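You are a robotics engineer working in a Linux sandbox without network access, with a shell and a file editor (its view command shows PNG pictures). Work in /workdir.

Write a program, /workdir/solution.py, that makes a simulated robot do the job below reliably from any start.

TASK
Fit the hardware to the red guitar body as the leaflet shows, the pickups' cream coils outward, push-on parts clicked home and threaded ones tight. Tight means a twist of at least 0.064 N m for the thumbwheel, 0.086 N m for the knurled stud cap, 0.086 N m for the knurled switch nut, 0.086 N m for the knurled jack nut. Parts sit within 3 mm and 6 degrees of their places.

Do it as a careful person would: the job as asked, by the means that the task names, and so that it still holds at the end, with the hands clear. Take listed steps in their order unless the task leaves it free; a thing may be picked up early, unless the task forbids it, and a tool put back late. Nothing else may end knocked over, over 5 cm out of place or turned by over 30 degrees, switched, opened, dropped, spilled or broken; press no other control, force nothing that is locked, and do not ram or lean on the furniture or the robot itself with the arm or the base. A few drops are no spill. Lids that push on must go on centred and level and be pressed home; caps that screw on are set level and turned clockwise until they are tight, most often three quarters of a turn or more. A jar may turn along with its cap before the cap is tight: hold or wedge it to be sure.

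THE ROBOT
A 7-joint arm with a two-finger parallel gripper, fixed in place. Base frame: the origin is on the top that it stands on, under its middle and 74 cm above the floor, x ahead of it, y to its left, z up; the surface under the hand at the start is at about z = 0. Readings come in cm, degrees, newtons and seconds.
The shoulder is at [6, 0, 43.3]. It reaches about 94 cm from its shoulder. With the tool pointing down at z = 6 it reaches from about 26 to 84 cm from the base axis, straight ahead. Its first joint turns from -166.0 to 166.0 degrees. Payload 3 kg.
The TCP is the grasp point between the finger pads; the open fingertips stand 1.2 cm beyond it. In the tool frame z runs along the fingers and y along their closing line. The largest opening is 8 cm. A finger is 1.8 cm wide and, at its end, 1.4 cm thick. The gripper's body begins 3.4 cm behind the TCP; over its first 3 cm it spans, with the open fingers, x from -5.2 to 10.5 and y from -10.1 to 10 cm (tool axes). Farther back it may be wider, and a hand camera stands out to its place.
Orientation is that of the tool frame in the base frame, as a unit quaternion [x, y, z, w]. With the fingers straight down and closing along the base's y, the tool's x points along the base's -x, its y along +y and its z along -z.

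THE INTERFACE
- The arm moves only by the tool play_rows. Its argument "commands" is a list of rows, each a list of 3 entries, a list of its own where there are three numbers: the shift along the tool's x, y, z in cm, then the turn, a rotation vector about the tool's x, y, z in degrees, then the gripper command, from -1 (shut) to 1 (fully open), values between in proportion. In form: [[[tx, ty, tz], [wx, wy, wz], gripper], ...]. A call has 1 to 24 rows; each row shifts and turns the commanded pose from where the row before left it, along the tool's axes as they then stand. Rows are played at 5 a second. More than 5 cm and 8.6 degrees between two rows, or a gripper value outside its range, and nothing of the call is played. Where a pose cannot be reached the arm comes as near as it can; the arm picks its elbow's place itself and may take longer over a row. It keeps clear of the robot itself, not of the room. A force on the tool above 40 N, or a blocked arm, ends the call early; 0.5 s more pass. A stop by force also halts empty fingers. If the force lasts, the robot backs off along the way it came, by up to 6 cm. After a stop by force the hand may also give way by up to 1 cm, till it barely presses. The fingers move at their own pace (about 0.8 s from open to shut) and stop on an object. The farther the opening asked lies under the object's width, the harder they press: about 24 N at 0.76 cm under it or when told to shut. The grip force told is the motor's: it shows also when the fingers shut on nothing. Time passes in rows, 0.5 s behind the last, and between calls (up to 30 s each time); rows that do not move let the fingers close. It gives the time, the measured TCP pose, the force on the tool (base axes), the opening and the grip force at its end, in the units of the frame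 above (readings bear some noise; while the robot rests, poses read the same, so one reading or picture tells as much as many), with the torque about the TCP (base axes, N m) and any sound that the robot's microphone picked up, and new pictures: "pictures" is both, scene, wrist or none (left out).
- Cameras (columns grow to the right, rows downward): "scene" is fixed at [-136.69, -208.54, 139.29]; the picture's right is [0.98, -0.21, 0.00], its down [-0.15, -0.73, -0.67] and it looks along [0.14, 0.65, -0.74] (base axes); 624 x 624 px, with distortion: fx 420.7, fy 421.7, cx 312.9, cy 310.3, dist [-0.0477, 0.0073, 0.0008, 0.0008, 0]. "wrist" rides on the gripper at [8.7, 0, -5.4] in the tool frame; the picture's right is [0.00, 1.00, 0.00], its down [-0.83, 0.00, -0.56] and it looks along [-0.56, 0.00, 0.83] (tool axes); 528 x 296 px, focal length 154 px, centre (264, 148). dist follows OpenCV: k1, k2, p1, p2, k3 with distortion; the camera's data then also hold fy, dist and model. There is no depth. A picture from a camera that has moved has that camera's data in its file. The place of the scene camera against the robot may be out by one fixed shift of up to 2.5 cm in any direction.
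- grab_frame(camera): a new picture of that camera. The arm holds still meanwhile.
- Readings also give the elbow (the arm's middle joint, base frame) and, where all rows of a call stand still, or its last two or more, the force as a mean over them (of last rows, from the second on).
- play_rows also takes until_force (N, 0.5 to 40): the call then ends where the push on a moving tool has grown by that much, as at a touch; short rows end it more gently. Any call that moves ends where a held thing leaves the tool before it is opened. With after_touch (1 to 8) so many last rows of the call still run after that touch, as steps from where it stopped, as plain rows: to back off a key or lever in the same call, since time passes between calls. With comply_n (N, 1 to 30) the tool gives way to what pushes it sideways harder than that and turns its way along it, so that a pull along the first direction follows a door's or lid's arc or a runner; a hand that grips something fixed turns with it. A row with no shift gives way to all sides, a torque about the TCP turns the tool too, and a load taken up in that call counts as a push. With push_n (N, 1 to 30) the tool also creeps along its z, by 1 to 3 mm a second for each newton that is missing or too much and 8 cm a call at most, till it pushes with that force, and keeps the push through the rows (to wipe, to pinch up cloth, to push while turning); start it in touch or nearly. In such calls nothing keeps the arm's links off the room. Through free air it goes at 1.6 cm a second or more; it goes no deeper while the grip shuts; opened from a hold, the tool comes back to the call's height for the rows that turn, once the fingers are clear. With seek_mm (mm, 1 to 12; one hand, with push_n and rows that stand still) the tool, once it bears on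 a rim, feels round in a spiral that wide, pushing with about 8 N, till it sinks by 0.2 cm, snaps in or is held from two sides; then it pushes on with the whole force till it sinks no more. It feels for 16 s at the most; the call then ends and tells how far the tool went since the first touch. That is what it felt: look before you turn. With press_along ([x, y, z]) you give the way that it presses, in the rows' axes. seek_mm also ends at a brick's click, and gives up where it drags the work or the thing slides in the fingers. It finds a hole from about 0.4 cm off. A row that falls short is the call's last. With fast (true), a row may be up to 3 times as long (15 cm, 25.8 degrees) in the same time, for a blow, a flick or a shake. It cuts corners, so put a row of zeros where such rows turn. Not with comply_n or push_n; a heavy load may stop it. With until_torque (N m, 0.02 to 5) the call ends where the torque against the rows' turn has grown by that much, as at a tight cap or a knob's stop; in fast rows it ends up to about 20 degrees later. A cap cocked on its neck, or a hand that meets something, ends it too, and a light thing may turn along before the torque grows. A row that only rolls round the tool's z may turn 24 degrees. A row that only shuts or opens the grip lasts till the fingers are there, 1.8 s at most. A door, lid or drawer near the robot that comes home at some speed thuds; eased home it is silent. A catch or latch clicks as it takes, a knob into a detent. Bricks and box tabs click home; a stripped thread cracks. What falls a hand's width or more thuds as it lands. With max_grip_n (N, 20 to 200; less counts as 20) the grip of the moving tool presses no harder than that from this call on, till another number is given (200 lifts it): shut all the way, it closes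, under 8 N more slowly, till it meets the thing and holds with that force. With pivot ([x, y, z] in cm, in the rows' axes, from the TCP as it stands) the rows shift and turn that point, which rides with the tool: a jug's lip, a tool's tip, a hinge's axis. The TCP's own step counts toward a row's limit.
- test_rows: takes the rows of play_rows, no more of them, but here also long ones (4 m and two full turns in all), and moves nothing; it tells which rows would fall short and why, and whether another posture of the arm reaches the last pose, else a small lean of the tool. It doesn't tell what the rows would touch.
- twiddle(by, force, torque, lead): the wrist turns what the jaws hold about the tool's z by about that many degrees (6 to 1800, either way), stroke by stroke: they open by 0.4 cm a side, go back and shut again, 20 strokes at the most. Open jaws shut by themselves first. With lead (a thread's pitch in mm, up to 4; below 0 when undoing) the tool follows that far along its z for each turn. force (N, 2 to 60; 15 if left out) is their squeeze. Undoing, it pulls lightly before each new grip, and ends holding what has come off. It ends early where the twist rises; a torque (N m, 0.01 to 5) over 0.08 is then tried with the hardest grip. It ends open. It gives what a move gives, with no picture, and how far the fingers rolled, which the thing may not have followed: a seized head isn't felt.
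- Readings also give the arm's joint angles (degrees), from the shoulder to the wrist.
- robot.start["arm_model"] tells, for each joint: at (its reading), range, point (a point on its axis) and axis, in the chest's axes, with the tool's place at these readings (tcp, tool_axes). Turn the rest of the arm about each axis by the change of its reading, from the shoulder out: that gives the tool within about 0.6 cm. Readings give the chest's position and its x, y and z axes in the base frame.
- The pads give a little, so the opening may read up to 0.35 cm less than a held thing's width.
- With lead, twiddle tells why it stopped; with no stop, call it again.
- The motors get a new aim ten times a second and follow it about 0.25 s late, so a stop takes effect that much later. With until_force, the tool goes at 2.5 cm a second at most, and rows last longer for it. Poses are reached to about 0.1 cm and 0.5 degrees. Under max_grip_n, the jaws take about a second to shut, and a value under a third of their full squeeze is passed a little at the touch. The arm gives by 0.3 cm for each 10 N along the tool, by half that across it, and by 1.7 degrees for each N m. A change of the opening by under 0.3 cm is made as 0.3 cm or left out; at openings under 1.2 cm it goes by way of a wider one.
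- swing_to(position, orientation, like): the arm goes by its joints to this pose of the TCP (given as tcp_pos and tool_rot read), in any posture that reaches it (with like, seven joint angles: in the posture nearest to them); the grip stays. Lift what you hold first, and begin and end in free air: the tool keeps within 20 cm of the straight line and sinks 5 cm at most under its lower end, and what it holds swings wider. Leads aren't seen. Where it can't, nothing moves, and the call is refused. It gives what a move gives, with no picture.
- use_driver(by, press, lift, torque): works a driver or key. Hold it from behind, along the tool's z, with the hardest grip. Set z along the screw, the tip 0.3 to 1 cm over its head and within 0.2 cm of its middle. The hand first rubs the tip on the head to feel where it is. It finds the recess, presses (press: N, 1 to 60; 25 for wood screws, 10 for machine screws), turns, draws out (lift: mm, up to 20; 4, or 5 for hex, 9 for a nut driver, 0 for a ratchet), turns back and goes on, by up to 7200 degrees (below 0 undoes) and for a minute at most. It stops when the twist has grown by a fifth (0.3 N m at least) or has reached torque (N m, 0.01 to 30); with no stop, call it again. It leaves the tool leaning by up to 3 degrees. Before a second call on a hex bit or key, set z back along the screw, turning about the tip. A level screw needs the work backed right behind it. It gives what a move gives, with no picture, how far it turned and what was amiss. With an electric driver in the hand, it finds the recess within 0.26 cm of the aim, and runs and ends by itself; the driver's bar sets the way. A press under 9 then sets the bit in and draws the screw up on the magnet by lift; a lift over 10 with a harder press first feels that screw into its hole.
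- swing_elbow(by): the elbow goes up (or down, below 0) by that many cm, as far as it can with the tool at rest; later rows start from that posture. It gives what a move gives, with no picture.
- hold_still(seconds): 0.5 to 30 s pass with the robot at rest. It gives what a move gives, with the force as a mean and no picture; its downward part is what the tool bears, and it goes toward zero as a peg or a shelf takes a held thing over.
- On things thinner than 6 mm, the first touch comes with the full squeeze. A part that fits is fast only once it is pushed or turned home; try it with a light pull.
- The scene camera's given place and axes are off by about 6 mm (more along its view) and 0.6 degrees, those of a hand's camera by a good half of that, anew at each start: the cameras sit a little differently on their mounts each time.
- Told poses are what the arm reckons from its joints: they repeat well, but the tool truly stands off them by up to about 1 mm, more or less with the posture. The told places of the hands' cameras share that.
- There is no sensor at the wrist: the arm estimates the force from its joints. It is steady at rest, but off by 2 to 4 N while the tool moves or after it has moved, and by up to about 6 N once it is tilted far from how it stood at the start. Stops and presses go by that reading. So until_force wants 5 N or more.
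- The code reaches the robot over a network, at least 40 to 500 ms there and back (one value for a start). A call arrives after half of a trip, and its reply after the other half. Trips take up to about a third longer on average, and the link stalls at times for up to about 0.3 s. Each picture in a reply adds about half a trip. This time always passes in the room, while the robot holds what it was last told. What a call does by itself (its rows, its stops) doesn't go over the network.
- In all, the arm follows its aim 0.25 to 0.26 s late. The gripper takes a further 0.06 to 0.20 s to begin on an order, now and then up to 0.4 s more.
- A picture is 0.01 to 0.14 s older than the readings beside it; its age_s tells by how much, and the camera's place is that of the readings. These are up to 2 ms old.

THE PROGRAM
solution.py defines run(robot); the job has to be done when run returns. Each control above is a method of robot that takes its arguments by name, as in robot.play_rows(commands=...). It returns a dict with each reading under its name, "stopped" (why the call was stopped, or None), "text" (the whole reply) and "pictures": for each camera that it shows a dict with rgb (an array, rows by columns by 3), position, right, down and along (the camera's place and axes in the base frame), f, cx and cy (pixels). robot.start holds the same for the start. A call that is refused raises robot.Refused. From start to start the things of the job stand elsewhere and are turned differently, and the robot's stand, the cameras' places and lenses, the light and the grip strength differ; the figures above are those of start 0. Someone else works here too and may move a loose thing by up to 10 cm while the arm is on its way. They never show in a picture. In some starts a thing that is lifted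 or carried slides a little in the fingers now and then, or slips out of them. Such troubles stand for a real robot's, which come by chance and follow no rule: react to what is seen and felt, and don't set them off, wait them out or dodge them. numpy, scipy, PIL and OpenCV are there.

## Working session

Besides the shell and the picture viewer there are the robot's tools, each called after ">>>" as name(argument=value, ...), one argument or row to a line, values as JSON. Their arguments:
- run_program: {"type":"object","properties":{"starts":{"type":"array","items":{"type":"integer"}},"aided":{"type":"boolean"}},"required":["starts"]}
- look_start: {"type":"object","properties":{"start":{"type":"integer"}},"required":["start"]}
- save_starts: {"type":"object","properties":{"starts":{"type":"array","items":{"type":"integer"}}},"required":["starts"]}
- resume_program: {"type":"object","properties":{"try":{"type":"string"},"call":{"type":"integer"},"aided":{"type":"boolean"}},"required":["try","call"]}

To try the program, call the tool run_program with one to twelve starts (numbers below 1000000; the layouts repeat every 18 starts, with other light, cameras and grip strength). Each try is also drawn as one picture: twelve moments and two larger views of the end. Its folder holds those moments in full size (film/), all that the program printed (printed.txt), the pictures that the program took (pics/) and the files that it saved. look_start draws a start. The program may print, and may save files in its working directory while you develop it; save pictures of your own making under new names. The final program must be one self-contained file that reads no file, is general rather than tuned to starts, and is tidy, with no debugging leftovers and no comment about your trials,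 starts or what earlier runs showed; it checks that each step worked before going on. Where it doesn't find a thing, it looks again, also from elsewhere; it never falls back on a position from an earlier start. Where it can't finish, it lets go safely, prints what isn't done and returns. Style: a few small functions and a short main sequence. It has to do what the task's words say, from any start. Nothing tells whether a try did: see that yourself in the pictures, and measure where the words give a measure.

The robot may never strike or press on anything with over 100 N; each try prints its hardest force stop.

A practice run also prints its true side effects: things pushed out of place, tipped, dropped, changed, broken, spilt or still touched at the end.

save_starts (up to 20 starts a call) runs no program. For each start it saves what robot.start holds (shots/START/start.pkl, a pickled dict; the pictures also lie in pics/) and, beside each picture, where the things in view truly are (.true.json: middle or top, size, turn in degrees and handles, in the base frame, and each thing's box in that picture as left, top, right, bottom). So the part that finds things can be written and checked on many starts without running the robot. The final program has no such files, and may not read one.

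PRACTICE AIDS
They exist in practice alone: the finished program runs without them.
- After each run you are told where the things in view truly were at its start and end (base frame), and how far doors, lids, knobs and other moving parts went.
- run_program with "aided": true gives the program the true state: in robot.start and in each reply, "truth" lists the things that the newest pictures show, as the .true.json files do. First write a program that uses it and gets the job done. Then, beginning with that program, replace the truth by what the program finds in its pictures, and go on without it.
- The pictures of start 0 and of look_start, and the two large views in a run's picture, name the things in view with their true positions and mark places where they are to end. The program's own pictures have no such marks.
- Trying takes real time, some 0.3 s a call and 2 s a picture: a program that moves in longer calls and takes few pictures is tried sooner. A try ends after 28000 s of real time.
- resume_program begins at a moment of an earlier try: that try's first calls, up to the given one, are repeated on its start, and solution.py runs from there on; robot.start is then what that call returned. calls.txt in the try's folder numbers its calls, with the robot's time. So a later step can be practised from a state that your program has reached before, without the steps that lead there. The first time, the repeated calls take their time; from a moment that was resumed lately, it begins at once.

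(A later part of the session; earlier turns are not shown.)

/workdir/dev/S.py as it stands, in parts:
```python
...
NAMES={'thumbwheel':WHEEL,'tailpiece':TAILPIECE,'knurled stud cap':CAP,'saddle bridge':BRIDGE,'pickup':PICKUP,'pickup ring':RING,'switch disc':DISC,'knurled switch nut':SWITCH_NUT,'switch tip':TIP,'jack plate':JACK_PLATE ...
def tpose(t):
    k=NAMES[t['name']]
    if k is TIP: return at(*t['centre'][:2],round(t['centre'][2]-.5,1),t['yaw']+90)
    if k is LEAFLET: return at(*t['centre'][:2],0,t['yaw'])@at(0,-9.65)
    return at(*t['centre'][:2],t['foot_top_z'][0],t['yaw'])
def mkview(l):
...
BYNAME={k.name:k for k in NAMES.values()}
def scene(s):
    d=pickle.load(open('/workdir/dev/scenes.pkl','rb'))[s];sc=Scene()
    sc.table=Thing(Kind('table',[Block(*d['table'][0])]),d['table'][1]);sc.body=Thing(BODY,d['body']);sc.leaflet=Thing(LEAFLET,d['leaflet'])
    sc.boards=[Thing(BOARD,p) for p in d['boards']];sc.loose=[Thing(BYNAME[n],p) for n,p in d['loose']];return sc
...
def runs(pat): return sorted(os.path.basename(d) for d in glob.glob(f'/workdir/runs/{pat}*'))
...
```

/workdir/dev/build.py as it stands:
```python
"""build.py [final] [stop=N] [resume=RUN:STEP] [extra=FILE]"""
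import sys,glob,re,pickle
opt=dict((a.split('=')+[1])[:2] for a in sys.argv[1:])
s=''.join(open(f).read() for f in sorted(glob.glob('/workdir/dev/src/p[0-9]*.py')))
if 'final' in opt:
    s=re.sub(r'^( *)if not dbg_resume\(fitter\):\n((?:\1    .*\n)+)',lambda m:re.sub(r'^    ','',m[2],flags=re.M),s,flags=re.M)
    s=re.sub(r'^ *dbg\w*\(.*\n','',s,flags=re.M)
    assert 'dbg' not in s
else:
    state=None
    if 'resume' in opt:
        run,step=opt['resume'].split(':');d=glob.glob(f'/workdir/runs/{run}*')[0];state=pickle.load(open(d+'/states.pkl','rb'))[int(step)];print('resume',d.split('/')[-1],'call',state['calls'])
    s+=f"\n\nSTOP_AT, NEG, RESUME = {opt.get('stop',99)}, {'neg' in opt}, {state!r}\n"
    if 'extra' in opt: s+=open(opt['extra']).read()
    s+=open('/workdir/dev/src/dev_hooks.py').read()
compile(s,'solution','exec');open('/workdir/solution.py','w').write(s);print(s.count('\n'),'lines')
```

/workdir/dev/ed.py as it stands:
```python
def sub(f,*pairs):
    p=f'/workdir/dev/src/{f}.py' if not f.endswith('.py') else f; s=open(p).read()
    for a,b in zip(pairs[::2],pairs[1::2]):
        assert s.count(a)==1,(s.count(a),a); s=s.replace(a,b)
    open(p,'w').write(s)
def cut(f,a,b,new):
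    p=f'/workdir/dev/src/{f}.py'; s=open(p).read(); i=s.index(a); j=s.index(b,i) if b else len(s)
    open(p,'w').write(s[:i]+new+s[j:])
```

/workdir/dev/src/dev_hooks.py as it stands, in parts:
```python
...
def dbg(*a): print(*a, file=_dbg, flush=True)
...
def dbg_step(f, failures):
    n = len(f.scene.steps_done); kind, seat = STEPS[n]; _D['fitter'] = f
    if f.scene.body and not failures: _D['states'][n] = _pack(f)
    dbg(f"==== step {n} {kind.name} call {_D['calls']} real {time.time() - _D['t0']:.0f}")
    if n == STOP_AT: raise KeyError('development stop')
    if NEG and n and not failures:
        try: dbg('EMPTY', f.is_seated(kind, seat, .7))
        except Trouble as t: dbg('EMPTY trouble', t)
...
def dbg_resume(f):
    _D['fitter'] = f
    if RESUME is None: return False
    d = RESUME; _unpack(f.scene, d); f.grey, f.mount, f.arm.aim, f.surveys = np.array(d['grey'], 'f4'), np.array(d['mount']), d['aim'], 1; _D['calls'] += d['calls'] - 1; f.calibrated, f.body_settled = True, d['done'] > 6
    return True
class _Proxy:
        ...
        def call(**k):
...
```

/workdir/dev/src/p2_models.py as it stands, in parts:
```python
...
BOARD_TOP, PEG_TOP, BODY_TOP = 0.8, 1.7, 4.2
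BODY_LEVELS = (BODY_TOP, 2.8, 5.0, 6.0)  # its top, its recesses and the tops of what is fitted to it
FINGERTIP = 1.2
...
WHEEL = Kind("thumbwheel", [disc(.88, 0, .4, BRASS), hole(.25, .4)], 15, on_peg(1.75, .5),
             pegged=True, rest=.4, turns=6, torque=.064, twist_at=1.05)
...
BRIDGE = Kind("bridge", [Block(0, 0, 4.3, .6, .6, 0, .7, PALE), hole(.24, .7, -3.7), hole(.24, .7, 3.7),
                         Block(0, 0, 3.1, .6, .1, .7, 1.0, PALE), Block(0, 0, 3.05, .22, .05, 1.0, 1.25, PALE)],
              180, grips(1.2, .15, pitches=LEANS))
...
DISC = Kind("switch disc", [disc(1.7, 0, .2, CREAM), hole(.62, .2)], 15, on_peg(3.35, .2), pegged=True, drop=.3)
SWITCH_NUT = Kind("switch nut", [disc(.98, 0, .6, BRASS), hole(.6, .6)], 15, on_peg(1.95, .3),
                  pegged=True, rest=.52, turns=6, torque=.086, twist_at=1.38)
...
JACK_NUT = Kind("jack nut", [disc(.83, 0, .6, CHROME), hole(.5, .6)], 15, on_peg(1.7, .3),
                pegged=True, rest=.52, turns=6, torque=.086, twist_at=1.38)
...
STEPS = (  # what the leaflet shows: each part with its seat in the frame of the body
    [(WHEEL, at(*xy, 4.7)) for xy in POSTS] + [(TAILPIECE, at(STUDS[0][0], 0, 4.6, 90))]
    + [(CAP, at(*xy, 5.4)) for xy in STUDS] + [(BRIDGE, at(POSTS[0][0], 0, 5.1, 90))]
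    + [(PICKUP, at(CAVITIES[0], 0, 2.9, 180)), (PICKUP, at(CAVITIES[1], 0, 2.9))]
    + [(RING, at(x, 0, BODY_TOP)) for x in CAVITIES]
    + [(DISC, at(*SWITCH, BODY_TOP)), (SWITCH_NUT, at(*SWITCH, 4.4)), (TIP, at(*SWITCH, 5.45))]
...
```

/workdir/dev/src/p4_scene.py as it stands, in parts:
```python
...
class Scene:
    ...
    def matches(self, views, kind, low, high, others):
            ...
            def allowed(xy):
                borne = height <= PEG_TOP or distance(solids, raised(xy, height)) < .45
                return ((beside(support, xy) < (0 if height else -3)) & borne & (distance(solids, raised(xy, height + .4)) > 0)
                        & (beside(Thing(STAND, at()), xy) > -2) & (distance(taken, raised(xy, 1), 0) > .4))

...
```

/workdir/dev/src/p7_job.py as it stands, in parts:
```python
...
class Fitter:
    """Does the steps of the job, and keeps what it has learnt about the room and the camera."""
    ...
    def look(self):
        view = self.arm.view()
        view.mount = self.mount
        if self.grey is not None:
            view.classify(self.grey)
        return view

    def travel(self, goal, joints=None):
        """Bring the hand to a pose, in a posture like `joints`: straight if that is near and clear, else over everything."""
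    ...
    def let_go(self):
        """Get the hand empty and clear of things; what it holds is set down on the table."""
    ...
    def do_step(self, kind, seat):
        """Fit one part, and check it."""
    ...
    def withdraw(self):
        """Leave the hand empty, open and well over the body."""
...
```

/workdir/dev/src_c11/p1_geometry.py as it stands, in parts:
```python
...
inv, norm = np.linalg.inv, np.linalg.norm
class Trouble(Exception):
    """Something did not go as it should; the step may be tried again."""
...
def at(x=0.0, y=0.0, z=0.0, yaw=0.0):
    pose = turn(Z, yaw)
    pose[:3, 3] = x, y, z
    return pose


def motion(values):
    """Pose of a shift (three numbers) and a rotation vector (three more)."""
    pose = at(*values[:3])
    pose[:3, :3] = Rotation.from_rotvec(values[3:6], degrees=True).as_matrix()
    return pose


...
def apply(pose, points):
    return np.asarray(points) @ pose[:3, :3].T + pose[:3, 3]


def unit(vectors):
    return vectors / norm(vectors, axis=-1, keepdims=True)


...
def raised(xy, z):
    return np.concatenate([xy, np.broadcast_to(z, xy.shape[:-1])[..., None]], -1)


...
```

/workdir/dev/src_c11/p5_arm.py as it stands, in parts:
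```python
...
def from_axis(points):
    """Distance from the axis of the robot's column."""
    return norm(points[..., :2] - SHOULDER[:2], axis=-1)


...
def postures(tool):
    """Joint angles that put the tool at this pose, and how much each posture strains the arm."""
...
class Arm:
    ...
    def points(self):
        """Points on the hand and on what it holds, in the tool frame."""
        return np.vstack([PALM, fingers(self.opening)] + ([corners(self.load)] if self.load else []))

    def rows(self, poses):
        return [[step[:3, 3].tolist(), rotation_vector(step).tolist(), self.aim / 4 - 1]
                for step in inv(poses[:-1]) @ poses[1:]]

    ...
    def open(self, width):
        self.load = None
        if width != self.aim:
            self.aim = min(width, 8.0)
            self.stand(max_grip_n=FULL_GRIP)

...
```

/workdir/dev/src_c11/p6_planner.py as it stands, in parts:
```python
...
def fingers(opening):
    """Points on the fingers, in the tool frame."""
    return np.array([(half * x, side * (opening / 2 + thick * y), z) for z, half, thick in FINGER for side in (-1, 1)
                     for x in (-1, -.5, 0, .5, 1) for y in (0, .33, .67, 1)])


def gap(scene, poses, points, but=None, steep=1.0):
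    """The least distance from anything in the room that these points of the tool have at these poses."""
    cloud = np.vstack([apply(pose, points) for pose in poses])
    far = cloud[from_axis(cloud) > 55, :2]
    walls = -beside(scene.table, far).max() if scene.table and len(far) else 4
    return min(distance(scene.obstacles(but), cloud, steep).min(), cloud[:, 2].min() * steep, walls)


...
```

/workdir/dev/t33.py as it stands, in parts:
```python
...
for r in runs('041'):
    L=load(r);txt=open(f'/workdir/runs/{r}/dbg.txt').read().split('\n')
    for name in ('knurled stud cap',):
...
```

```bash
cd /workdir/dev; cat > e.py <<'EOF'
from ed import *
sub('p2_models','BODY_LEVELS = (BODY_TOP, 2.8, 5.0, 6.0)  # its top, its recesses and the tops of what is fitted to it','BODY_LEVELS = (BODY_TOP, 2.8, 4.9)  # its top, its recesses, and the pickups with their rings')
sub('p4_scene','raised(xy, height + .4)','raised(xy, height + .45)')
EOF
python e.py
cat > x_lab.py <<'EOF'
# drop lab: no tightening; parts are let fall on their way
STEPS[5] = (BRIDGE, at(z=.4) @ STEPS[5][1])
Fitter.tighten = lambda f, kind, seat: None
LAB = dict(todo=False, rng=None, u=(.45, 1.0), p=.7, skip=())
_place, _fetch = Fitter.place, Fitter.fetch
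def _lab_place(f, way, seat):
    arm, rng = f.arm, LAB['rng']
    if not LAB['todo']: return _place(f, way, seat)
    LAB['todo'] = False
    here, load = arm.pose, arm.load
    a, b = (here @ load.pose)[:2, 3], (f.scene.body.pose @ seat)[:2, 3]
    for _ in range(40):
        u = rng.uniform(*LAB['u']) if rng.random() < .8 else rng.uniform(0, .3)
        xy = a + u * (b - a) + rng.normal(0, 2.5, 2)
        if from_axis(xy) < 21: continue
        R = at(yaw=rng.uniform(-60, 60)) @ at(*-way.hover[:3, 3]) @ (way.hover if u > .5 else at(*way.hover[:3, 3] - here[:3, 3]) @ here) @ motion([0, 0, 0, *rng.normal(0, 5, 2), 0])
        part = R @ load.pose
        goal = at(*xy - part[:2, 3], rng.uniform(8.3, 10) - part[2, 3]) @ R
        v = at(*unit(b - a) * rng.uniform(0, 2.5), 0)
        if (postures(goal)[1] < 6).any() and gap(f.scene, [goal, inv(v) @ goal, v @ v @ goal], np.vstack([arm.points(), fingers(min(8, arm.opening + 1.5))])) > 1.3:
            try: f.travel(inv(v) @ goal)
            except Trouble as t:
                if not arm.load: raise
                continue
            arm.load, arm.aim = None, min(8, arm.opening + 1.2)
            arm.call('play_rows', commands=arm.rows(np.array([arm.pose, v @ arm.pose, v @ v @ arm.pose, v @ v @ v @ arm.pose])), max_grip_n=200)
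            dbg('DROP', load.kind.name, xy, 'body', apply(inv(f.scene.body.pose), (*xy, 0))[:2])
            raise Trouble(f"the {load.kind.name} slipped out of the fingers")
    return _place(f, way, seat)
Fitter.place = _lab_place
def run(robot):
    f = Fitter(robot); done = f.scene.steps_done; dbg_resume(f)
    rng = LAB['rng'] = np.random.default_rng(int(abs(np.array(robot.start['pictures']['wrist']['rgb'], float).sum())))
    for n, (kind, seat) in enumerate(STEPS):
        LAB['todo'] = rng.random() < (.15 if kind in (WHEEL, SWITCH_NUT, JACK_NUT, DISC) else LAB['p']); f.failures = 0
        while f.failures < 4:
            try:
                dbg_step(f, f.failures); f.do_step(kind, seat); break
            except Trouble as t: dbg('TROUBLE', t); f.failures += 1
            except KeyError: raise
            except Exception: dbg('CRASH', traceback.format_exc()); f.failures += 1
        else:
            dbg('GAVE UP', kind.name); print('gave up', n, kind.name); done.append((kind, seat))
            try: f.let_go()
            except Trouble: f.arm.open(8)
    f.withdraw(); f.look()
EOF
python build.py extra=x_lab.py
```

```text
1801 lines
```

>>> run_program(
  starts=[0,1,2,4,6,7,8,9,10,11,13,14],
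  aided=true,
)

```text
start 0: the program ran to its end; ended at 6183 s after 3532 calls; force stops 5, the hardest at 40 N; side effects: none; picture: runs/048_start0/film.png
truly, at the start (base frame, cm): guitar body middle [32.0, 33.2, 3.2], turned -95.0 degrees; pickup middle [28.3, -2.9, 1.2], turned -110.0 degrees; pickup middle [29.5, -12.9, 1.2], turned -145.0 degrees; control plate middle [48.4, 67.4, 1.8], turned -83.0 degrees; jack plate middle [43.0, 62.2, 1.8], turned -83.0 degrees; pickup ring middle [49.9, -1.0, 2.1], turned 6.0 degrees; pickup ring middle [55.7, -0.3, 2.1], turned 6.0 degrees; knurled switch nut middle [43.7, 2.4, 2.0], turned -84.0 degrees; switch tip middle [43.1, 0.3, 1.3], turned -149.0 degrees; leaflet middle [61.4, 31.0, 13.3], turned -90.0 degrees; parts board middle [50.3, -0.9, 1.1], turned -84.0 degrees
truly, at the end (base frame, cm): guitar body middle [31.4, 32.9, 3.2], turned -97.0 degrees; pickup middle [31.7, 22.5, 5.4], turned -67.0 degrees; pickup middle [31.6, 34.5, 4.1], turned 83.0 degrees; tailpiece middle [32.7, 43.5, 5.3], turned 173.0 degrees; saddle bridge middle [32.2, 38.8, 6.2], turned -7.0 degrees; control plate middle [31.5, 57.2, 3.1], turned -91.0 degrees; switch disc middle [33.5, -0.3, 0.1], turned 81.0 degrees; jack plate middle [41.0, 59.2, 0.9], turned -89.0 degrees; pickup ring middle [31.6, 34.5, 4.6], turned 83.0 degrees; pickup ring middle [39.5, 17.7, 4.6], turned 30.0 degrees; thumbwheel middle [28.5, 39.3, 5.3], turned -90.0 degrees; knurled stud cap middle [28.6, 43.9, 6.3], turned -126.0 degrees; knurled stud cap middle [36.8, 42.9, 6.3], turned -106.0 degrees; volume knob middle [21.9, 36.9, 5.3], turned -144.0 degrees; tone knob middle [21.6, 48.9, 5.3], turned -136.0 degrees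; volume knob middle [21.7, 44.9, 5.3], turned -165.0 degrees
gave up 7 pickup
gave up 9 pickup ring
gave up 10 switch disc
gave up 13 jack plate
gave up 15 control plate

start 1: the simulator could not run this start; take another

start 2: the simulator could not run this start; take another

start 4: the simulator could not run this start; take another

start 6: the program ran to its end; ended at 7595 s after 3686 calls; force stops 2, the hardest at 40 N; side effects: none; picture: runs/048_start6/film.png
truly, at the start (base frame, cm): guitar body middle [32.3, -8.4, 3.2], turned -91.0 degrees; pickup middle [20.8, -36.4, 1.2], turned -92.0 degrees; pickup middle [22.3, -48.1, 1.2], turned -111.0 degrees; control plate middle [52.1, 25.6, 1.8], turned -90.0 degrees; jack plate middle [46.1, 21.1, 1.8], turned -90.0 degrees; pickup ring middle [43.4, -45.2, 2.1], turned 5.0 degrees; pickup ring middle [49.3, -44.7, 2.1], turned 5.0 degrees; knurled switch nut middle [37.2, -41.8, 2.0], turned -85.0 degrees; switch tip middle [41.2, -54.5, 0.5], turned -3.0 degrees; parts board middle [43.8, -45.2, 1.1], turned -85.0 degrees; leaflet middle [60.6, -8.8, 13.3], turned -90.0 degrees
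truly, at the end (base frame, cm): guitar body middle [30.0, -10.0, 3.2], turned -116.0 degrees; pickup middle [26.3, -17.9, 4.1], turned -115.0 degrees; pickup middle [30.8, -8.6, 4.1], turned 64.0 degrees; tailpiece middle [34.6, -0.5, 5.3], turned -26.0 degrees; saddle bridge middle [32.6, -4.7, 6.2], turned 154.0 degrees; control plate middle [33.4, 14.2, 0.1], turned 179.0 degrees; jack plate middle [43.3, 2.2, 4.3], turned -26.0 degrees; pickup ring middle [30.8, -8.6, 4.6], turned 64.0 degrees; pickup ring middle [42.1, -20.8, 2.4], turned -139.0 degrees; thumbwheel middle [29.4, -3.0, 5.3], turned 57.0 degrees; knurled stud cap middle [38.4, -2.3, 6.3], turned 96.0 degrees; knurled stud cap middle [31.0, 1.3, 6.3], turned 65.0 degrees; volume knob middle [23.6, 0.7, 5.3], turned -113.0 degrees; tone knob middle [27.0, 1.5, 4.9], turned -29.0 degrees; volume knob middle [24.8, 4.5, 5.3], turned 141.0 degrees; tone knob middle [26.1, 8.3, 5.3], turned -84.0 degrees
One viewpoint is left out: the robot refused a move (it found no way there; nothing moved).
One viewpoint is left out: the robot refused a move (it found no way there; nothing moved).
One viewpoint is left out: the robot refused a move (it found no way there; nothing moved).
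gave up 9 pickup ring
gave up 15 control plate
gave up 19 black knob

start 7: the simulator could not run this start; take another

start 8: the simulator could not run this start; take another

start 9: the program ran to its end; ended at 4530 s after 2481 calls; force stops 0; side effects: none; picture: runs/048_start9/film.png
truly, at the start (base frame, cm): guitar body middle [31.0, 18.4, 3.2], turned -92.0 degrees; pickup middle [17.2, -10.8, 1.2], turned -95.0 degrees; pickup middle [23.5, -18.3, 1.2], turned -87.0 degrees; tailpiece middle [17.6, 49.0, 0.7], turned 18.0 degrees; saddle bridge middle [8.9, 61.8, 0.7], turned 75.0 degrees; control plate middle [44.2, 57.1, 1.8], turned -64.0 degrees; switch disc middle [37.3, 57.5, 1.8], turned -64.0 degrees; jack plate middle [40.8, 50.4, 1.8], turned -64.0 degrees; pickup ring middle [37.2, -21.1, 2.1], turned 1.0 degrees; pickup ring middle [43.1, -21.1, 2.1], turned 1.0 degrees; knurled stud cap middle [6.9, 54.5, 0.6], turned 66.0 degrees; knurled stud cap middle [14.3, 66.5, 0.6], turned -154.0 degrees; tone knob middle [26.7, -8.3, 0.7], turned -114.0 degrees; knurled switch nut middle [31.4, -17.2, 2.0], turned -89.0 degrees; parts board middle [39.3, 54.6, 1.1], turned -64.0 degrees
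truly, at the end (base frame, cm): guitar body middle [31.0, 18.2, 3.2], turned -92.0 degrees; pickup middle [30.7, 9.7, 4.1], turned -92.0 degrees; pickup middle [31.0, 19.9, 4.1], turned 88.0 degrees; tailpiece middle [31.4, 28.8, 5.3], turned 178.0 degrees; saddle bridge middle [31.2, 24.2, 6.2], turned 178.0 degrees; control plate middle [20.5, 27.3, 4.3], turned 96.0 degrees; jack plate middle [37.0, 42.1, 0.1], turned 101.0 degrees; pickup ring middle [30.7, 9.6, 4.6], turned 88.0 degrees; pickup ring middle [31.1, 19.8, 4.6], turned 88.0 degrees; thumbwheel middle [27.5, 24.3, 5.3], turned 10.0 degrees; knurled stud cap middle [27.2, 28.9, 6.3], turned -137.0 degrees; volume knob middle [21.1, 21.4, 5.3], turned -155.0 degrees; tone knob middle [20.7, 25.3, 5.3], turned -129.0 degrees; volume knob middle [20.3, 29.3, 5.3], turned 151.0 degrees; tone knob middle [19.8, 33.3, 5.3], turned -81.0 degrees; knurled jack nut middle [38.1, 34.8, 5.2], turned -83.0 degrees
gave up 13 jack plate

start 10: the simulator could not run this start; take another

start 11: the program ran to its end; ended at 5915 s after 3220 calls; force stops 2, the hardest at 40 N; side effects: none; picture: runs/048_start11/film.png
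truly, at the start (base frame, cm): guitar body middle [33.2, 15.8, 3.2], turned -91.0 degrees; pickup middle [24.2, -23.5, 1.2], turned -140.0 degrees; pickup middle [38.5, -32.4, 1.2], turned 46.0 degrees; tailpiece middle [12.5, 56.4, 0.7], turned -179.0 degrees; saddle bridge middle [22.3, 62.3, 0.7], turned -164.0 degrees; control plate middle [44.7, 53.8, 1.8], turned -102.0 degrees; jack plate middle [37.9, 50.6, 1.8], turned -102.0 degrees; pickup ring middle [45.3, -16.7, 2.1], turned -4.0 degrees; pickup ring middle [51.2, -17.2, 2.1], turned -4.0 degrees; volume knob middle [19.6, -9.8, 0.7], turned -27.0 degrees; tone knob middle [7.0, -32.2, 0.7], turned -61.0 degrees; volume knob middle [28.8, -35.8, 0.7], turned -165.0 degrees; tone knob middle [5.2, -19.7, 0.7], turned -42.0 degrees; knurled switch nut middle [39.8, -12.3, 2.0], turned -94.0 degrees; switch tip middle [12.2, -20.9, 0.5], turned 108.0 degrees; parts board middle [45.7, -16.7, 1.1], turned -94.0 degrees
truly, at the end (base frame, cm): guitar body middle [33.2, 15.6, 3.2], turned -91.0 degrees; pickup middle [33.1, 7.0, 4.1], turned -91.0 degrees; pickup middle [33.1, 17.2, 4.1], turned 89.0 degrees; tailpiece middle [33.4, 26.2, 5.3], turned 179.0 degrees; saddle bridge middle [33.2, 21.6, 6.2], turned 179.0 degrees; control plate middle [22.5, 24.6, 4.3], turned -83.0 degrees; switch disc middle [43.0, 0.5, 4.3], turned -88.0 degrees; jack plate middle [40.1, 32.3, 4.3], turned -1.0 degrees; pickup ring middle [33.2, 17.2, 4.6], turned 89.0 degrees; pickup ring middle [33.1, 7.0, 4.6], turned 89.0 degrees; thumbwheel middle [29.6, 21.6, 5.3], turned -28.0 degrees; knurled stud cap middle [29.3, 26.2, 6.3], turned -174.0 degrees; knurled stud cap middle [37.4, 26.1, 6.3], turned -178.0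 degrees; volume knob middle [23.3, 18.6, 5.3], turned -52.0 degrees; tone knob middle [21.8, 30.5, 5.3], turned 96.0 degrees; volume knob middle [22.3, 26.5, 5.3], turned -75.0 degrees

start 13: the program ran to its end; ended at 5151 s after 2971 calls; force stops 1, the hardest at 40 N; side effects: none; picture: runs/048_start13/film.png
truly, at the start (base frame, cm): guitar body middle [31.2, 11.9, 3.2], turned -90.0 degrees; pickup middle [17.6, -26.7, 1.2], turned -71.0 degrees; pickup middle [29.1, -37.9, 1.2], turned -155.0 degrees; tailpiece middle [19.8, 44.2, 0.7], turned -101.0 degrees; saddle bridge middle [-0.8, 36.2, 0.7], turned 47.0 degrees; control plate middle [40.7, 49.9, 1.8], turned -98.0 degrees; switch disc middle [35.3, 54.2, 1.8], turned -98.0 degrees; jack plate middle [34.2, 46.3, 1.8], turned -98.0 degrees; pickup ring middle [35.7, -20.9, 2.1], turned -3.0 degrees; pickup ring middle [41.6, -21.3, 2.1], turned -3.0 degrees; thumbwheel middle [30.1, 56.4, 1.9], turned -98.0 degrees; knurled stud cap middle [13.9, 44.3, 0.6], turned 124.0 degrees; thumbwheel middle [29.4, 51.5, 1.9], turned -98.0 degrees; knurled stud cap middle [39.9, 37.3, 0.6], turned -15.0 degrees; knurled switch nut middle [30.1, -16.6, 2.0], turned -93.0 degrees; knurled jack nut middle [28.6, 46.5, 2.0], turned -98.0 degrees
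truly, at the end (base frame, cm): guitar body middle [31.3, 11.8, 3.2], turned -90.0 degrees; pickup middle [31.2, 3.2, 4.1], turned -90.0 degrees; pickup middle [31.4, 13.5, 4.1], turned 90.0 degrees; tailpiece middle [31.4, 22.4, 5.3], turned 0.0 degrees; saddle bridge middle [31.4, 17.8, 6.2], turned 0.0 degrees; control plate middle [20.6, 20.7, 4.3], turned 98.0 degrees; switch disc middle [31.3, 53.2, 0.9], turned -149.0 degrees; jack plate middle [38.0, 28.5, 4.3], turned -90.0 degrees; pickup ring middle [31.3, 13.4, 4.6], turned 90.0 degrees; pickup ring middle [31.2, 3.2, 4.6], turned 91.0 degrees; thumbwheel middle [27.7, 17.9, 5.3], turned -3.0 degrees; knurled stud cap middle [27.3, 22.5, 6.3], turned -121.0 degrees; volume knob middle [21.4, 14.8, 5.3], turned -48.0 degrees; tone knob middle [20.9, 18.7, 5.3], turned -27.0 degrees; volume knob middle [20.3, 22.7, 5.3], turned -131.0 degrees; tone knob middle [19.8, 26.7, 5.3], turned 149.0 degrees
gave up 10 switch disc

start 14: the program did not end by itself; ended at 982 s after 621 calls; force stops 0; side effects: none; picture: runs/048_start14/film.png
truly, at the start (base frame, cm): guitar body middle [39.1, -5.6, 3.2], turned -133.0 degrees; pickup middle [6.1, -18.3, 1.2], turned 144.0 degrees; pickup middle [-10.9, -16.3, 1.2], turned -44.0 degrees; tailpiece middle [59.6, 27.0, 0.7], turned 169.0 degrees; saddle bridge middle [40.3, 27.9, 0.7], turned -15.0 degrees; control plate middle [70.0, 8.5, 1.8], turned -135.0 degrees; switch disc middle [68.2, 15.2, 1.8], turned -135.0 degrees; jack plate middle [62.6, 9.5, 1.8], turned -135.0 degrees; pickup ring middle [21.1, -32.7, 2.1], turned -47.0 degrees; pickup ring middle [25.1, -37.0, 2.1], turned -47.0 degrees; knurled stud cap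 middle [49.5, 28.7, 0.6], turned -33.0 degrees; knurled stud cap middle [43.7, 37.3, 0.6], turned 21.0 degrees; knurled jack nut middle [58.3, 13.1, 2.0], turned -135.0 degrees; parts board middle [66.1, 12.4, 1.1], turned -135.0 degrees
truly, at the end (base frame, cm): guitar body middle [39.1, -5.6, 3.2], turned -133.0 degrees; pickup middle [6.1, -18.3, 1.2], turned 144.0 degrees; pickup middle [-10.9, -16.3, 1.2], turned -44.0 degrees; control plate middle [70.0, 8.5, 1.8], turned -135.0 degrees; pickup ring middle [21.1, -32.7, 2.1], turned -47.0 degrees; pickup ring middle [25.1, -37.0, 2.1], turned -47.0 degrees; tone knob middle [4.7, -46.4, 0.7], turned 35.0 degrees; tone knob middle [19.1, -47.4, 0.7], turned -95.0 degrees; parts board middle [21.4, -33.0, 1.1], turned -137.0 degrees
```

```bash
cd /workdir/runs; ls -d 048*; ls -la 048_start14 048_start1 2>&1 | head -30; tail -5 048_start14/dbg.txt | cut -c1-250; cat 048_start14/printed.txt | tail -5; tail -3 048_start14/calls.txt | cut -c1-200; free -m; df -h /workdir /tmp | cat; du -sh /workdir/runs
```

```text
048_start0
048_start1
048_start10
048_start11
048_start13
048_start14
048_start2
048_start4
048_start6
048_start7
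048_start8
048_start9
048_start1:
total 216
drwxr-xr-x   4 agent agent  4096 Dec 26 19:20 .
drwxr-xr-x 147 agent agent  4096 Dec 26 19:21 ..
drwxr-xr-x   2 agent agent 36864 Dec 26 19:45 .link
-rw-r--r--   1 agent agent 55012 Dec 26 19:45 dbg.txt
drwxr-xr-x   2 agent agent 12288 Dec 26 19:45 pics
-rw-r--r--   1 agent agent     0 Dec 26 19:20 printed.txt
-rw-r--r--   1 agent agent 97061 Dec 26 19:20 solution.py

048_start14:
total 1160
drwxr-xr-x   4 agent agent   4096 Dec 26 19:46 .
drwxr-xr-x 147 agent agent   4096 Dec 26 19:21 ..
-rw-r--r--   1 agent agent  13645 Jan  1  1970 calls.txt
-rw-r--r--   1 agent agent  52816 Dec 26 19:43 dbg.txt
drwxr-xr-x   2 agent agent   4096 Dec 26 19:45 film
-rw-r--r--   1 agent agent 989234 Jan  1  1970 film.png
drwxr-xr-x   2 agent agent  12288 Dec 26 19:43 pics
-rw-r--r--   1 agent agent      0 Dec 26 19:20 printed.txt
-rw-r--r--   1 agent agent  97061 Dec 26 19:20 solution.py
  . 615 t973.7 swing_to   [ 61.02 -27.76  33.01] F [0.8, 0.8, -0.5] w 7.96 g 0.1 q [-25  18  -1 108   0  55   0]  
  . 616 t975.6 swing_to   [ 23.92 -38.34  16.7 ] F [-1.3, 0.9, 0.2] w 7.96 g 0.1 q [-63  19  -1 135   0  47   0]  
  . pic 136
  . 619 t980.2 swing_to   [ 11.67 -63.77  16.7 ] F [-0.5, -0.8, -0.2] w 7.96 g 0.0 q [-83  48  -1  82   1  71   0]  
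  . pic 137
619 980.2 s swing_to
620 981.3 s hold_still
621 981.5 s grab_frame
               total        used        free      shared  buff/cache   available
Mem:            3984         384        3441          13         417        3599
Swap:              0           0           0
Filesystem      Size  Used Avail Use% Mounted on
/dev/vda        252G   14G   68G  17% /
/dev/vda        252G   14G   68G  17% /
12G	/workdir/runs
```

```bash
cd /workdir/dev; cat > t45.py <<'EOF'
# lab summary: per drop, where it landed and what followed
from S import *
import sys,re
np.set_printoptions(precision=1,suppress=True,linewidth=200)
for r in [r for p in sys.argv[1:] for r in runs(p)]:
    try: L=load(r);lines=open(f'/workdir/runs/{r}/dbg.txt').read().split('\n')
    except Exception: continue
    for i,x in enumerate(lines):
        if x.startswith('TROUBLE') and 'slipped' in x:
            name=x[12:x.index(' slipped')];kind=BYNAME[name]
            pic=int([y for y in lines[:i] if y.startswith('  . pic')][-1].split()[-1]);step=L[pic]['step'];B=L[pic]['body']
            before=[np.array(t['centre']) for l in L[max(0,pic-400):pic+1] for t in l['truth'] if NAMES.get(t['name']) is kind]
            after=[t for l in L[pic+1:pic+24] for t in l['truth'] if NAMES.get(t['name']) is kind and not l['load'] and min([norm(b-t['centre']) for b in before],default=9)>.25]
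            rest=[]
            for y in lines[i+1:]:
                if y.startswith('check'): rest.append('OK');break
                if y.startswith('GAVE'): rest.append('GAVE UP');break
                if y.startswith('TROUBLE'): rest.append(y[8:].replace('the '+name+' ','')[:28])
                if y.startswith('CRASH'): rest.append('CRASH')
            t=after[0] if after else None
            print(r[9:],step,name,'' if lines[i-1].startswith('DROP') else 'NAT',(apply(inv(B),t['centre'])[:2],t['foot_top_z'],t.get('tilt')) if t else '?',' | '.join(rest))
EOF
python t45.py 048 | sed 's/array//'
```

```text
0 2 tailpiece  (([-7.6, -3. ]), [4.2, 5.9], 90) OK
0 3 stud cap  (([-24.3, -36. ]), [-0.1, 1.7], 87) OK
0 4 stud cap  (([-21.2,  -8. ]), [0.0, 1.3], 180) OK
0 7 pickup  (([10.5,  1.3]), [4.2, 6.5], 0) the hand has no room at the  | the hand has no room at the  | the hand has no room at the  | GAVE UP
0 8 pickup ring  (([15.1, 10.1]), [4.2, 4.9], 0) is not where it was | is not where it was | OK
0 12 switch tip  (([30.6, 26. ]), [0.6, 2.0], 85) OK
0 13 jack plate  (([-27.2,   6.5]), [0.8, 1.0], 0) is out of reach | is out of reach | is out of reach | GAVE UP
0 15 control plate  (([-23.4,  -2.8]), [0.0, 6.6], 24) is not where it was | is not in sight | is not in sight | GAVE UP
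0 16 cream knob  (([-4. , -6.2]), [4.2, 5.7], 0) OK
0 17 black knob  (([22.3, -2.7]), [0.0, 1.5], 0) is not where it was | OK
1 2 tailpiece  ? OK
1 2 stud cap  (([-31. ,  -6.1]), [-0.2, 1.8], 87) OK
1 3 stud cap  (([-10.6,   4.1]), [5.7, 6.9], 0) 
11 2 tailpiece  (([-27.1, -12.3]), [0.0, 1.4], 0) OK
11 3 stud cap  (([-31.1,  -6.1]), [-0.2, 1.8], 87) OK
11 4 stud cap  (([-21.3, -13.2]), [0.0, 1.3], 180) OK
11 5 bridge  (([-45.4,  -8.9]), [0.0, 1.3], 0) OK
11 8 pickup ring  (([5.4, 7.3]), [4.2, 5.9], 7) OK
11 9 pickup ring  (([2.1, 0.6]), [4.2, 6.0], 13) OK
11 11 switch nut  (([27.4,  5.1]), [0.8, 1.4], 0) something is in the way of t | something is in the way of t | OK
11 12 switch tip NAT (([31.8, -0.6]), [-0.1, 1.0], 85) OK
11 13 jack plate  (([-18.3,   7.1]), [4.2, 5.4], 16) OK
11 15 control plate NAT (([-28.4,   3.2]), [0.0, 1.1], 7) OK
11 16 cream knob  (([-11.3,  -9. ]), [4.2, 6.0], 8) OK
11 17 black knob  (([-0.5, -6.2]), [4.2, 5.7], 180) OK
11 18 cream knob  (([-6.3, -9. ]), [3.9, 7.0], 33) OK
11 19 black knob  (([ 1.6, -9.7]), [4.2, 5.7], 0) OK
13 1 thumbwheel  (([-19.8,  -4.7]), [4.2, 4.6], 0) OK
13 2 tailpiece  (([-16.5,  -5. ]), [4.2, 5.6], 0) OK
13 3 stud cap  (([-15.8,   9.3]), [4.2, 5.5], 180) OK
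13 4 stud cap  (([-30.4,  -1.2]), [-0.3, 1.9], 87) OK
13 5 bridge  (([-15.5,  -8.8]), [4.2, 5.5], 0) slipped out of the fingers | OK
13 5 bridge NAT (([-14.7,  -9.1]), [4.2, 5.5], 0) OK
13 7 pickup  (([ 36.5, -13.3]), [0.0, 2.3], 0) OK
13 8 pickup ring  (([26.8,  9.7]), [0.0, 3.1], 14) OK
13 9 pickup ring  (([23.5,  3.2]), [0.0, 2.0], 173) OK
13 10 switch disc  (([-41. ,  -0.4]), [0.8, 1.0], 180) something is in the way of t | something is in the way of t | something is in the way of t | GAVE UP
13 12 switch tip  (([25.7,  7.9]), [0.5, 2.0], 85) does not go onto its seat | OK
13 18 cream knob  (([-0.7, -8.3]), [4.2, 5.9], 6) OK
6 0 thumbwheel  (([-4.9,  5.3]), [4.2, 4.6], 0) OK
6 2 tailpiece  (([-16.5,   2.1]), [4.2, 5.6], 0) OK
6 3 stud cap  (([-15.4,   2.5]), [4.2, 5.5], 180) OK
6 5 bridge NAT ? slipped out of the fingers | OK
6 5 bridge  (([-31. , -23.5]), [0.0, 1.3], 0) OK
6 7 pickup  (([23.1,  2.4]), [0.0, 2.3], 0) OK
6 8 pickup ring NAT (([ 4.3, 15.2]), [0.0, 5.1], 30) is not where it was | OK
6 12 switch tip  (([19.7,  6. ]), [-0.2, 1.1], 85) OK
6 13 jack plate  (([-25.3,  -2.6]), [0.0, 0.2], 180) OK
6 15 control plate  (([-24.2,  -4. ]), [0.0, 0.2], 0) slipped out of the fingers | is out of reach | is out of reach | GAVE UP
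6 15 control plate NAT (([-23.2,  -7.6]), [0.0, 0.2], 180) is out of reach | is out of reach | GAVE UP
6 16 cream knob  (([-13.7,  -6.4]), [4.2, 5.7], 0) OK
6 17 black knob NAT (([25.1,  9.7]), [-0.4, 2.9], 90) is not where it was | OK
6 18 cream knob  (([-8.9, -7.9]), [4.2, 5.7], 180) OK
9 2 tailpiece  (([-8.5, -3.4]), [4.2, 5.6], 180) slipped out of the fingers | OK
9 2 tailpiece NAT (([-8.3, -2.1]), [4.2, 5.6], 180) OK
9 5 bridge  (([-26.7, -13.9]), [0.0, 1.3], 0) OK
9 6 pickup  (([26.9, -2.1]), [0.0, 2.3], 0) OK
9 9 pickup ring  (([16.1,  5.7]), [3.7, 7.2], 17) OK
9 12 switch tip  (([24.4, -5.5]), [-0.1, 1.1], 85) OK
9 13 jack plate  (([-23.9,   5.2]), [0.0, 0.2], 180) is out of reach | is out of reach | is out of reach | GAVE UP
9 16 cream knob NAT (([72.8,  0.2]), [0.0, 1.5], 180) slipped out of the fingers | OK
9 16 cream knob NAT (([64.8, -3.8]), [-0.5, 2.9], 90) OK
9 17 black knob  (([-0.8, -6.7]), [4.2, 5.7], 0) OK
9 18 cream knob  (([36.5, -4.1]), [0.0, 1.5], 0) OK
```

```bash
cd /workdir/runs
show(){ grep -v "^  \." $1/dbg.txt | awk -v n="$2" -v k="$3" '/^==== step/{p=($3==n)} p && (!/^found/ || index($0,k)) && !/^body/ && !/^survey/ && NF' | sed 's/ tilt 0$//' | cut -c1-170 | head -${4:-30}; echo; }; show 048_start0 9 "ring" 22; show 048_start0 10 "disc" 14; show 048_start0 15 "control" 22; show 048_start6 9 "ring" 26; show 048_start6 19 "black" 30; show 048_start13 10 disc 30
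```

```text
==== step 9 pickup ring call 1338 real 3314
TROUBLE the pickup ring is not in sight
==== step 9 pickup ring call 1338 real 3314
seated pickup ring [ 0.08  0.08 -0.39] 0.9 support 0.25 like 0.03 | off [ -0.71 -10.26] foot 0.00 yaw -0.4
found pickup ring  [49.86 -1.06  1.7 ] 0.46  
again pickup ring 5 0.44 support 0.13 moved [ 0.05 -0.01  0.  ]  | off [  9.01 -18.48] foot -2.50 yaw -20.8
aslant 0.23 support 0.22 [49.84 -1.11  0.99] [ 0.01 -0.01  1.  ] | off [  8.94 -18.51] foot -3.21 yaw -20.8
TROUBLE the pickup ring is not where it was
==== step 9 pickup ring call 1416 real 3449
seated pickup ring [ 0.09  0.06 -0.47] 0.1 support 0.25 like 0.03 | off [ -0.76 -10.24] foot 0.00 yaw -0.4
TROUBLE the pickup ring is not in sight
==== step 9 pickup ring call 1481 real 3545
seated pickup ring [ 0.05  0.04 -0.47] 1.0 support 0.25 like 0.03 | off [ -0.73 -10.26] foot 0.00 yaw -0.4
TROUBLE the pickup ring is not in sight
GAVE UP pickup ring

==== step 10 switch disc call 1540 real 3642
reroute
again switch disc 1 1.84 support 0.76 moved [ 0.01 -0.1   0.  ]  | off [ 0.06 -0.01] foot 0.00 yaw -0.0
plan switch disc 8.1 True [42.05 70.07  2.89] [ 0.13  0.22 -0.97] 4.45
again switch disc 1 1.71 support 0.66 moved [0.03 0.02 0.  ]  | off [0.09 0.01] foot 0.00 yaw -0.0
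held 1 [-0.02  0.02  0.  ] [-0. -0. -0.] support 0.56 | off [ 0.05 -0.09] foot -0.00 yaw -0.0
held 3 [ 0.01 -0.01  0.03] [ 0.    0.56 -0.  ] support 0.68 | off [ 0.12 -0.02] foot -0.03 yaw -0.0 tilt 1
touch switch disc True True [0.06 0.05 0.37]
sought [-0.39 -0.1   0.33]
held 3 [-0.04 -0.01 -0.02] [-0.   -1.84  0.  ] support 0.65 | off [ 0.08 -0.  ] foot 0.09 yaw -0.0 tilt 1
touch switch disc True True [ 0.05 -0.02  0.37]
sought [-0.41 -0.16  0.31]
held 3 [-0.04  0.    0.02] [ 0.   -1.86 -0.  ] support 0.65 | off [ 0.03 -0.01] foot 0.12 yaw -0.0 tilt 4
touch switch disc True True [-0.03 -0.02  0.46]

==== step 15 control plate call 2818 real 5895
again control plate 1 1.69 support 0.7 moved [0.01 0.01 0.  ]  | off [ 0.09 -0.03] foot 0.00 yaw -0.2
plan control plate 7.8 True [48.96 63.4   2.7 ] [-0.  0. -1.] 4.5
again control plate 1 1.72 support 0.73 moved [-0.03  0.01  0.  ]  | off [ 0.06 -0.02] foot 0.00 yaw -0.1
held 1 [-0.02  0.03  0.  ] [0.   0.   0.14] support 0.7 | off [ 0.07 -0.01] foot 0.00 yaw -0.3
DROP control plate [30.02 52.49] body [-19.21  -3.69]
TROUBLE the control plate slipped out of the fingers
==== step 15 control plate call 2836 real 5917
seated control plate [0.05 0.07 0.06] -0.1 support 0.32 like -0.0 | off [ -9.74 -13.71] foot 4.20 yaw 2.5 tilt 24
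found control plate  [31.1 56.4  0. ] 0.32  
again control plate 5 0.53 support 0.11 moved [-0.01  0.03  0.  ]  | off [-0.31 -0.77] foot -0.50 yaw 0.2 tilt 20
aslant 0.36 support 0.14 [31.25 56.38  0.95] [0.06 0.01 1.  ] | off [-0.15 -0.82] foot 0.45 yaw -1.5 tilt 20
TROUBLE the control plate is not where it was
==== step 15 control plate call 2923 real 6005
seated control plate [0.   0.09 0.04] -0.3 support 0.3 like -0.0 | off [ -9.74 -14.23] foot 4.20 yaw 3.6 tilt 23
TROUBLE the control plate is not in sight
==== step 15 control plate call 2981 real 6070
seated control plate [0.01 0.09 0.04] -0.0 support 0.31 like -0.0 | off [ -9.74 -14.21] foot 4.20 yaw 3.5 tilt 23
TROUBLE the control plate is not in sight
GAVE UP control plate

==== step 9 pickup ring call 1490 real 3959
TROUBLE the pickup ring is not in sight
==== step 9 pickup ring call 1490 real 3959
seated pickup ring [0.08 0.15 0.2 ] 0.8 support 0.37 like -0.13 | off [-4.55 -9.21] foot 0.00 yaw 0.1
found pickup ring  [ 43.06 -45.13   1.7 ] 0.28  
again pickup ring 5 0.44 support 0.13 moved [ 0.12 -0.1   0.  ]  | off [  1.28 -24.73] foot 1.70 yaw -35.7 tilt 30
aslant 0.23 support 0.21 [ 43.2  -45.24   1.02] [-0.02  0.03  1.  ] | off [  1.29 -24.73] foot 1.02 yaw -36.3 tilt 30
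TROUBLE the pickup ring is not where it was
==== step 9 pickup ring call 1573 real 4112
seated pickup ring [0.06 0.05 0.22] 1.1 support 0.31 like -0.13 | off [-4.55 -9.24] foot 0.00 yaw 0.1
TROUBLE the pickup ring is not in sight
==== step 9 pickup ring call 1637 real 4226
seated pickup ring [0.09 0.07 0.23] 0.9 support 0.29 like -0.13 | off [-4.55 -9.23] foot 0.00 yaw 0.1
TROUBLE the pickup ring is not in sight
GAVE UP pickup ring

==== step 19 black knob call 3399 real 6835
TROUBLE the fingers closed on 0.0 cm instead of 2.4 cm
==== step 19 black knob call 3405 real 6841
seated black knob [-0.02 -0.01  0.51] -0.0 support 0.14 like -0.03 | off [-1.27 -3.83] foot 0.10 yaw -0.0
found black knob SIDE [27.9 -8.4  4.9] 0.14 WRONG 10.1
again black knob 5 0.57 support 0.17 moved [ 0.03 -0.13  0.  ] SIDE | off [ 4.33 -9.23] foot 0.40 yaw 164.8
aslant 0.56 support 0.23 [27.82 -8.77  3.44] [0.07 0.27 0.96] | off [ 4.3  -9.15] foot -1.06 yaw 168.4
TROUBLE the black knob is not where it was
==== step 19 black knob call 3497 real 6942
seated black knob [0.02 0.04 0.01] 0.0 support 0.09 like 0.01 | off [-1.26 -3.81] foot 0.10 yaw -0.0
found black knob SIDE [42.89  0.79  4.2 ] 0.09 WRONG 18.5
again black knob 5 0.67 support 0.28 moved [-10.49 -12.4   -1.4 ] INVERTED | off [  8.8  -12.31] foot -1.70 yaw -0.0
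aslant 0.7 support 0.28 [ 32.45 -11.43   2.86] [-0.01 -0.11  0.99] | off [  8.85 -12.21] foot -1.64 yaw -0.0
TROUBLE the black knob is not where it was
==== step 19 black knob call 3585 real 7043
seated black knob [-0.   -0.05  0.64] -0.0 support 0.14 like -0.02 | off [-1.27 -3.82] foot 0.10 yaw -0.0
found black knob SIDE [ 71.85 -47.4    0.  ] 0.11 WRONG 45.3
again black knob 2 0.24 support 0.13 moved [-0.29  0.27  0.  ] SIDE 
TROUBLE the black knob is not where it was
GAVE UP black knob
real 7130 cpu 890

==== step 10 switch disc call 1732 real 4083
again switch disc 1 1.85 support 0.75 moved [0.05 0.09 0.  ]  | off [0.02 0.  ] foot 0.00 yaw -0.0
plan switch disc 5.8 True [35.32 54.2   2.7 ] [-0.  0. -1.] 4.45
again switch disc 1 1.75 support 0.66 moved [ 0.01 -0.02  0.  ]  | off [ 0.02 -0.02] foot 0.00 yaw -0.0
held 1 [ 0.02 -0.01  0.  ] [-0.  0.  0.] support 0.53 | off [ 0.02 -0.02] foot 0.00 yaw -0.0
DROP switch disc [29.82 52.17] body [-40.19  -1.8 ]
TROUBLE the switch disc slipped out of the fingers
==== step 10 switch disc call 1750 real 4110
seated switch disc [ 0.05 -0.02 -0.07] -0.0 support 0.23 like 0.0 
found switch disc  [31.27 53.08  0.8 ] 0.74  
again switch disc 5 1.63 support 0.56 moved [-0.02 -0.02  0.  ]  | off [0.05 0.06] foot 0.00 yaw -0.0 tilt 180
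aslant 1.67 support 0.61 [31.26 53.06  0.76] [-0.01 -0.01  1.  ] | off [0.06 0.06] foot -0.04 yaw -0.0 tilt 180
again switch disc 1 1.69 support 0.62 moved [-0.01 -0.02  0.  ]  | off [0.04 0.04] foot 0.00 yaw -0.0 tilt 180
plan switch disc 8.6 True [31.24 53.04  2.03] [-0.  0. -1.] 4.45
again switch disc 1 1.7 support 0.63 moved [-0.02 -0.04  0.  ]  | off [0.02 0.  ] foot 0.00 yaw -0.0 tilt 180
TROUBLE something is in the way of the fingers
==== step 10 switch disc call 1855 real 4283
seated switch disc [ 0.05 -0.02 -0.11] 0.0 support 0.22 like 0.0 
found switch disc  [31.28 53.12  0.8 ] 0.75  
again switch disc 5 1.61 support 0.55 moved [-0.04 -0.06  0.  ]  | off [0.04 0.06] foot 0.00 yaw -0.0 tilt 180
aslant 1.67 support 0.6 [31.25 53.06  0.75] [-0.01 -0.01  1.  ] | off [0.05 0.06] foot -0.05 yaw -0.0 tilt 180
again switch disc 1 1.83 support 0.75 moved [ 0.02 -0.03  0.  ]  | off [0.06 0.04] foot 0.00 yaw -0.0 tilt 180
plan switch disc 8.6 True [31.26 53.04  2.03] [ 0.  0. -1.] 4.45
again switch disc 1 1.68 support 0.61 moved [ 0.01 -0.01  0.  ]  | off [0.07 0.02] foot 0.00 yaw -0.0 tilt 180
TROUBLE something is in the way of the fingers
==== step 10 switch disc call 1959 real 4452
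seated switch disc [ 0.04 -0.01 -0.16] 0.0 support 0.23 like 0.0 
found switch disc  [31.45 53.27  0.8 ] 0.73  
again switch disc 5 1.61 support 0.55 moved [-0.1  -0.02  0.  ]  | off [0.04 0.05] foot 0.00 yaw -0.0 tilt 180
aslant 1.67 support 0.61 [31.35 53.25  0.75] [-0.02 -0.02  1.  ] | off [0.05 0.05] foot -0.05 yaw -0.0 tilt 180
```

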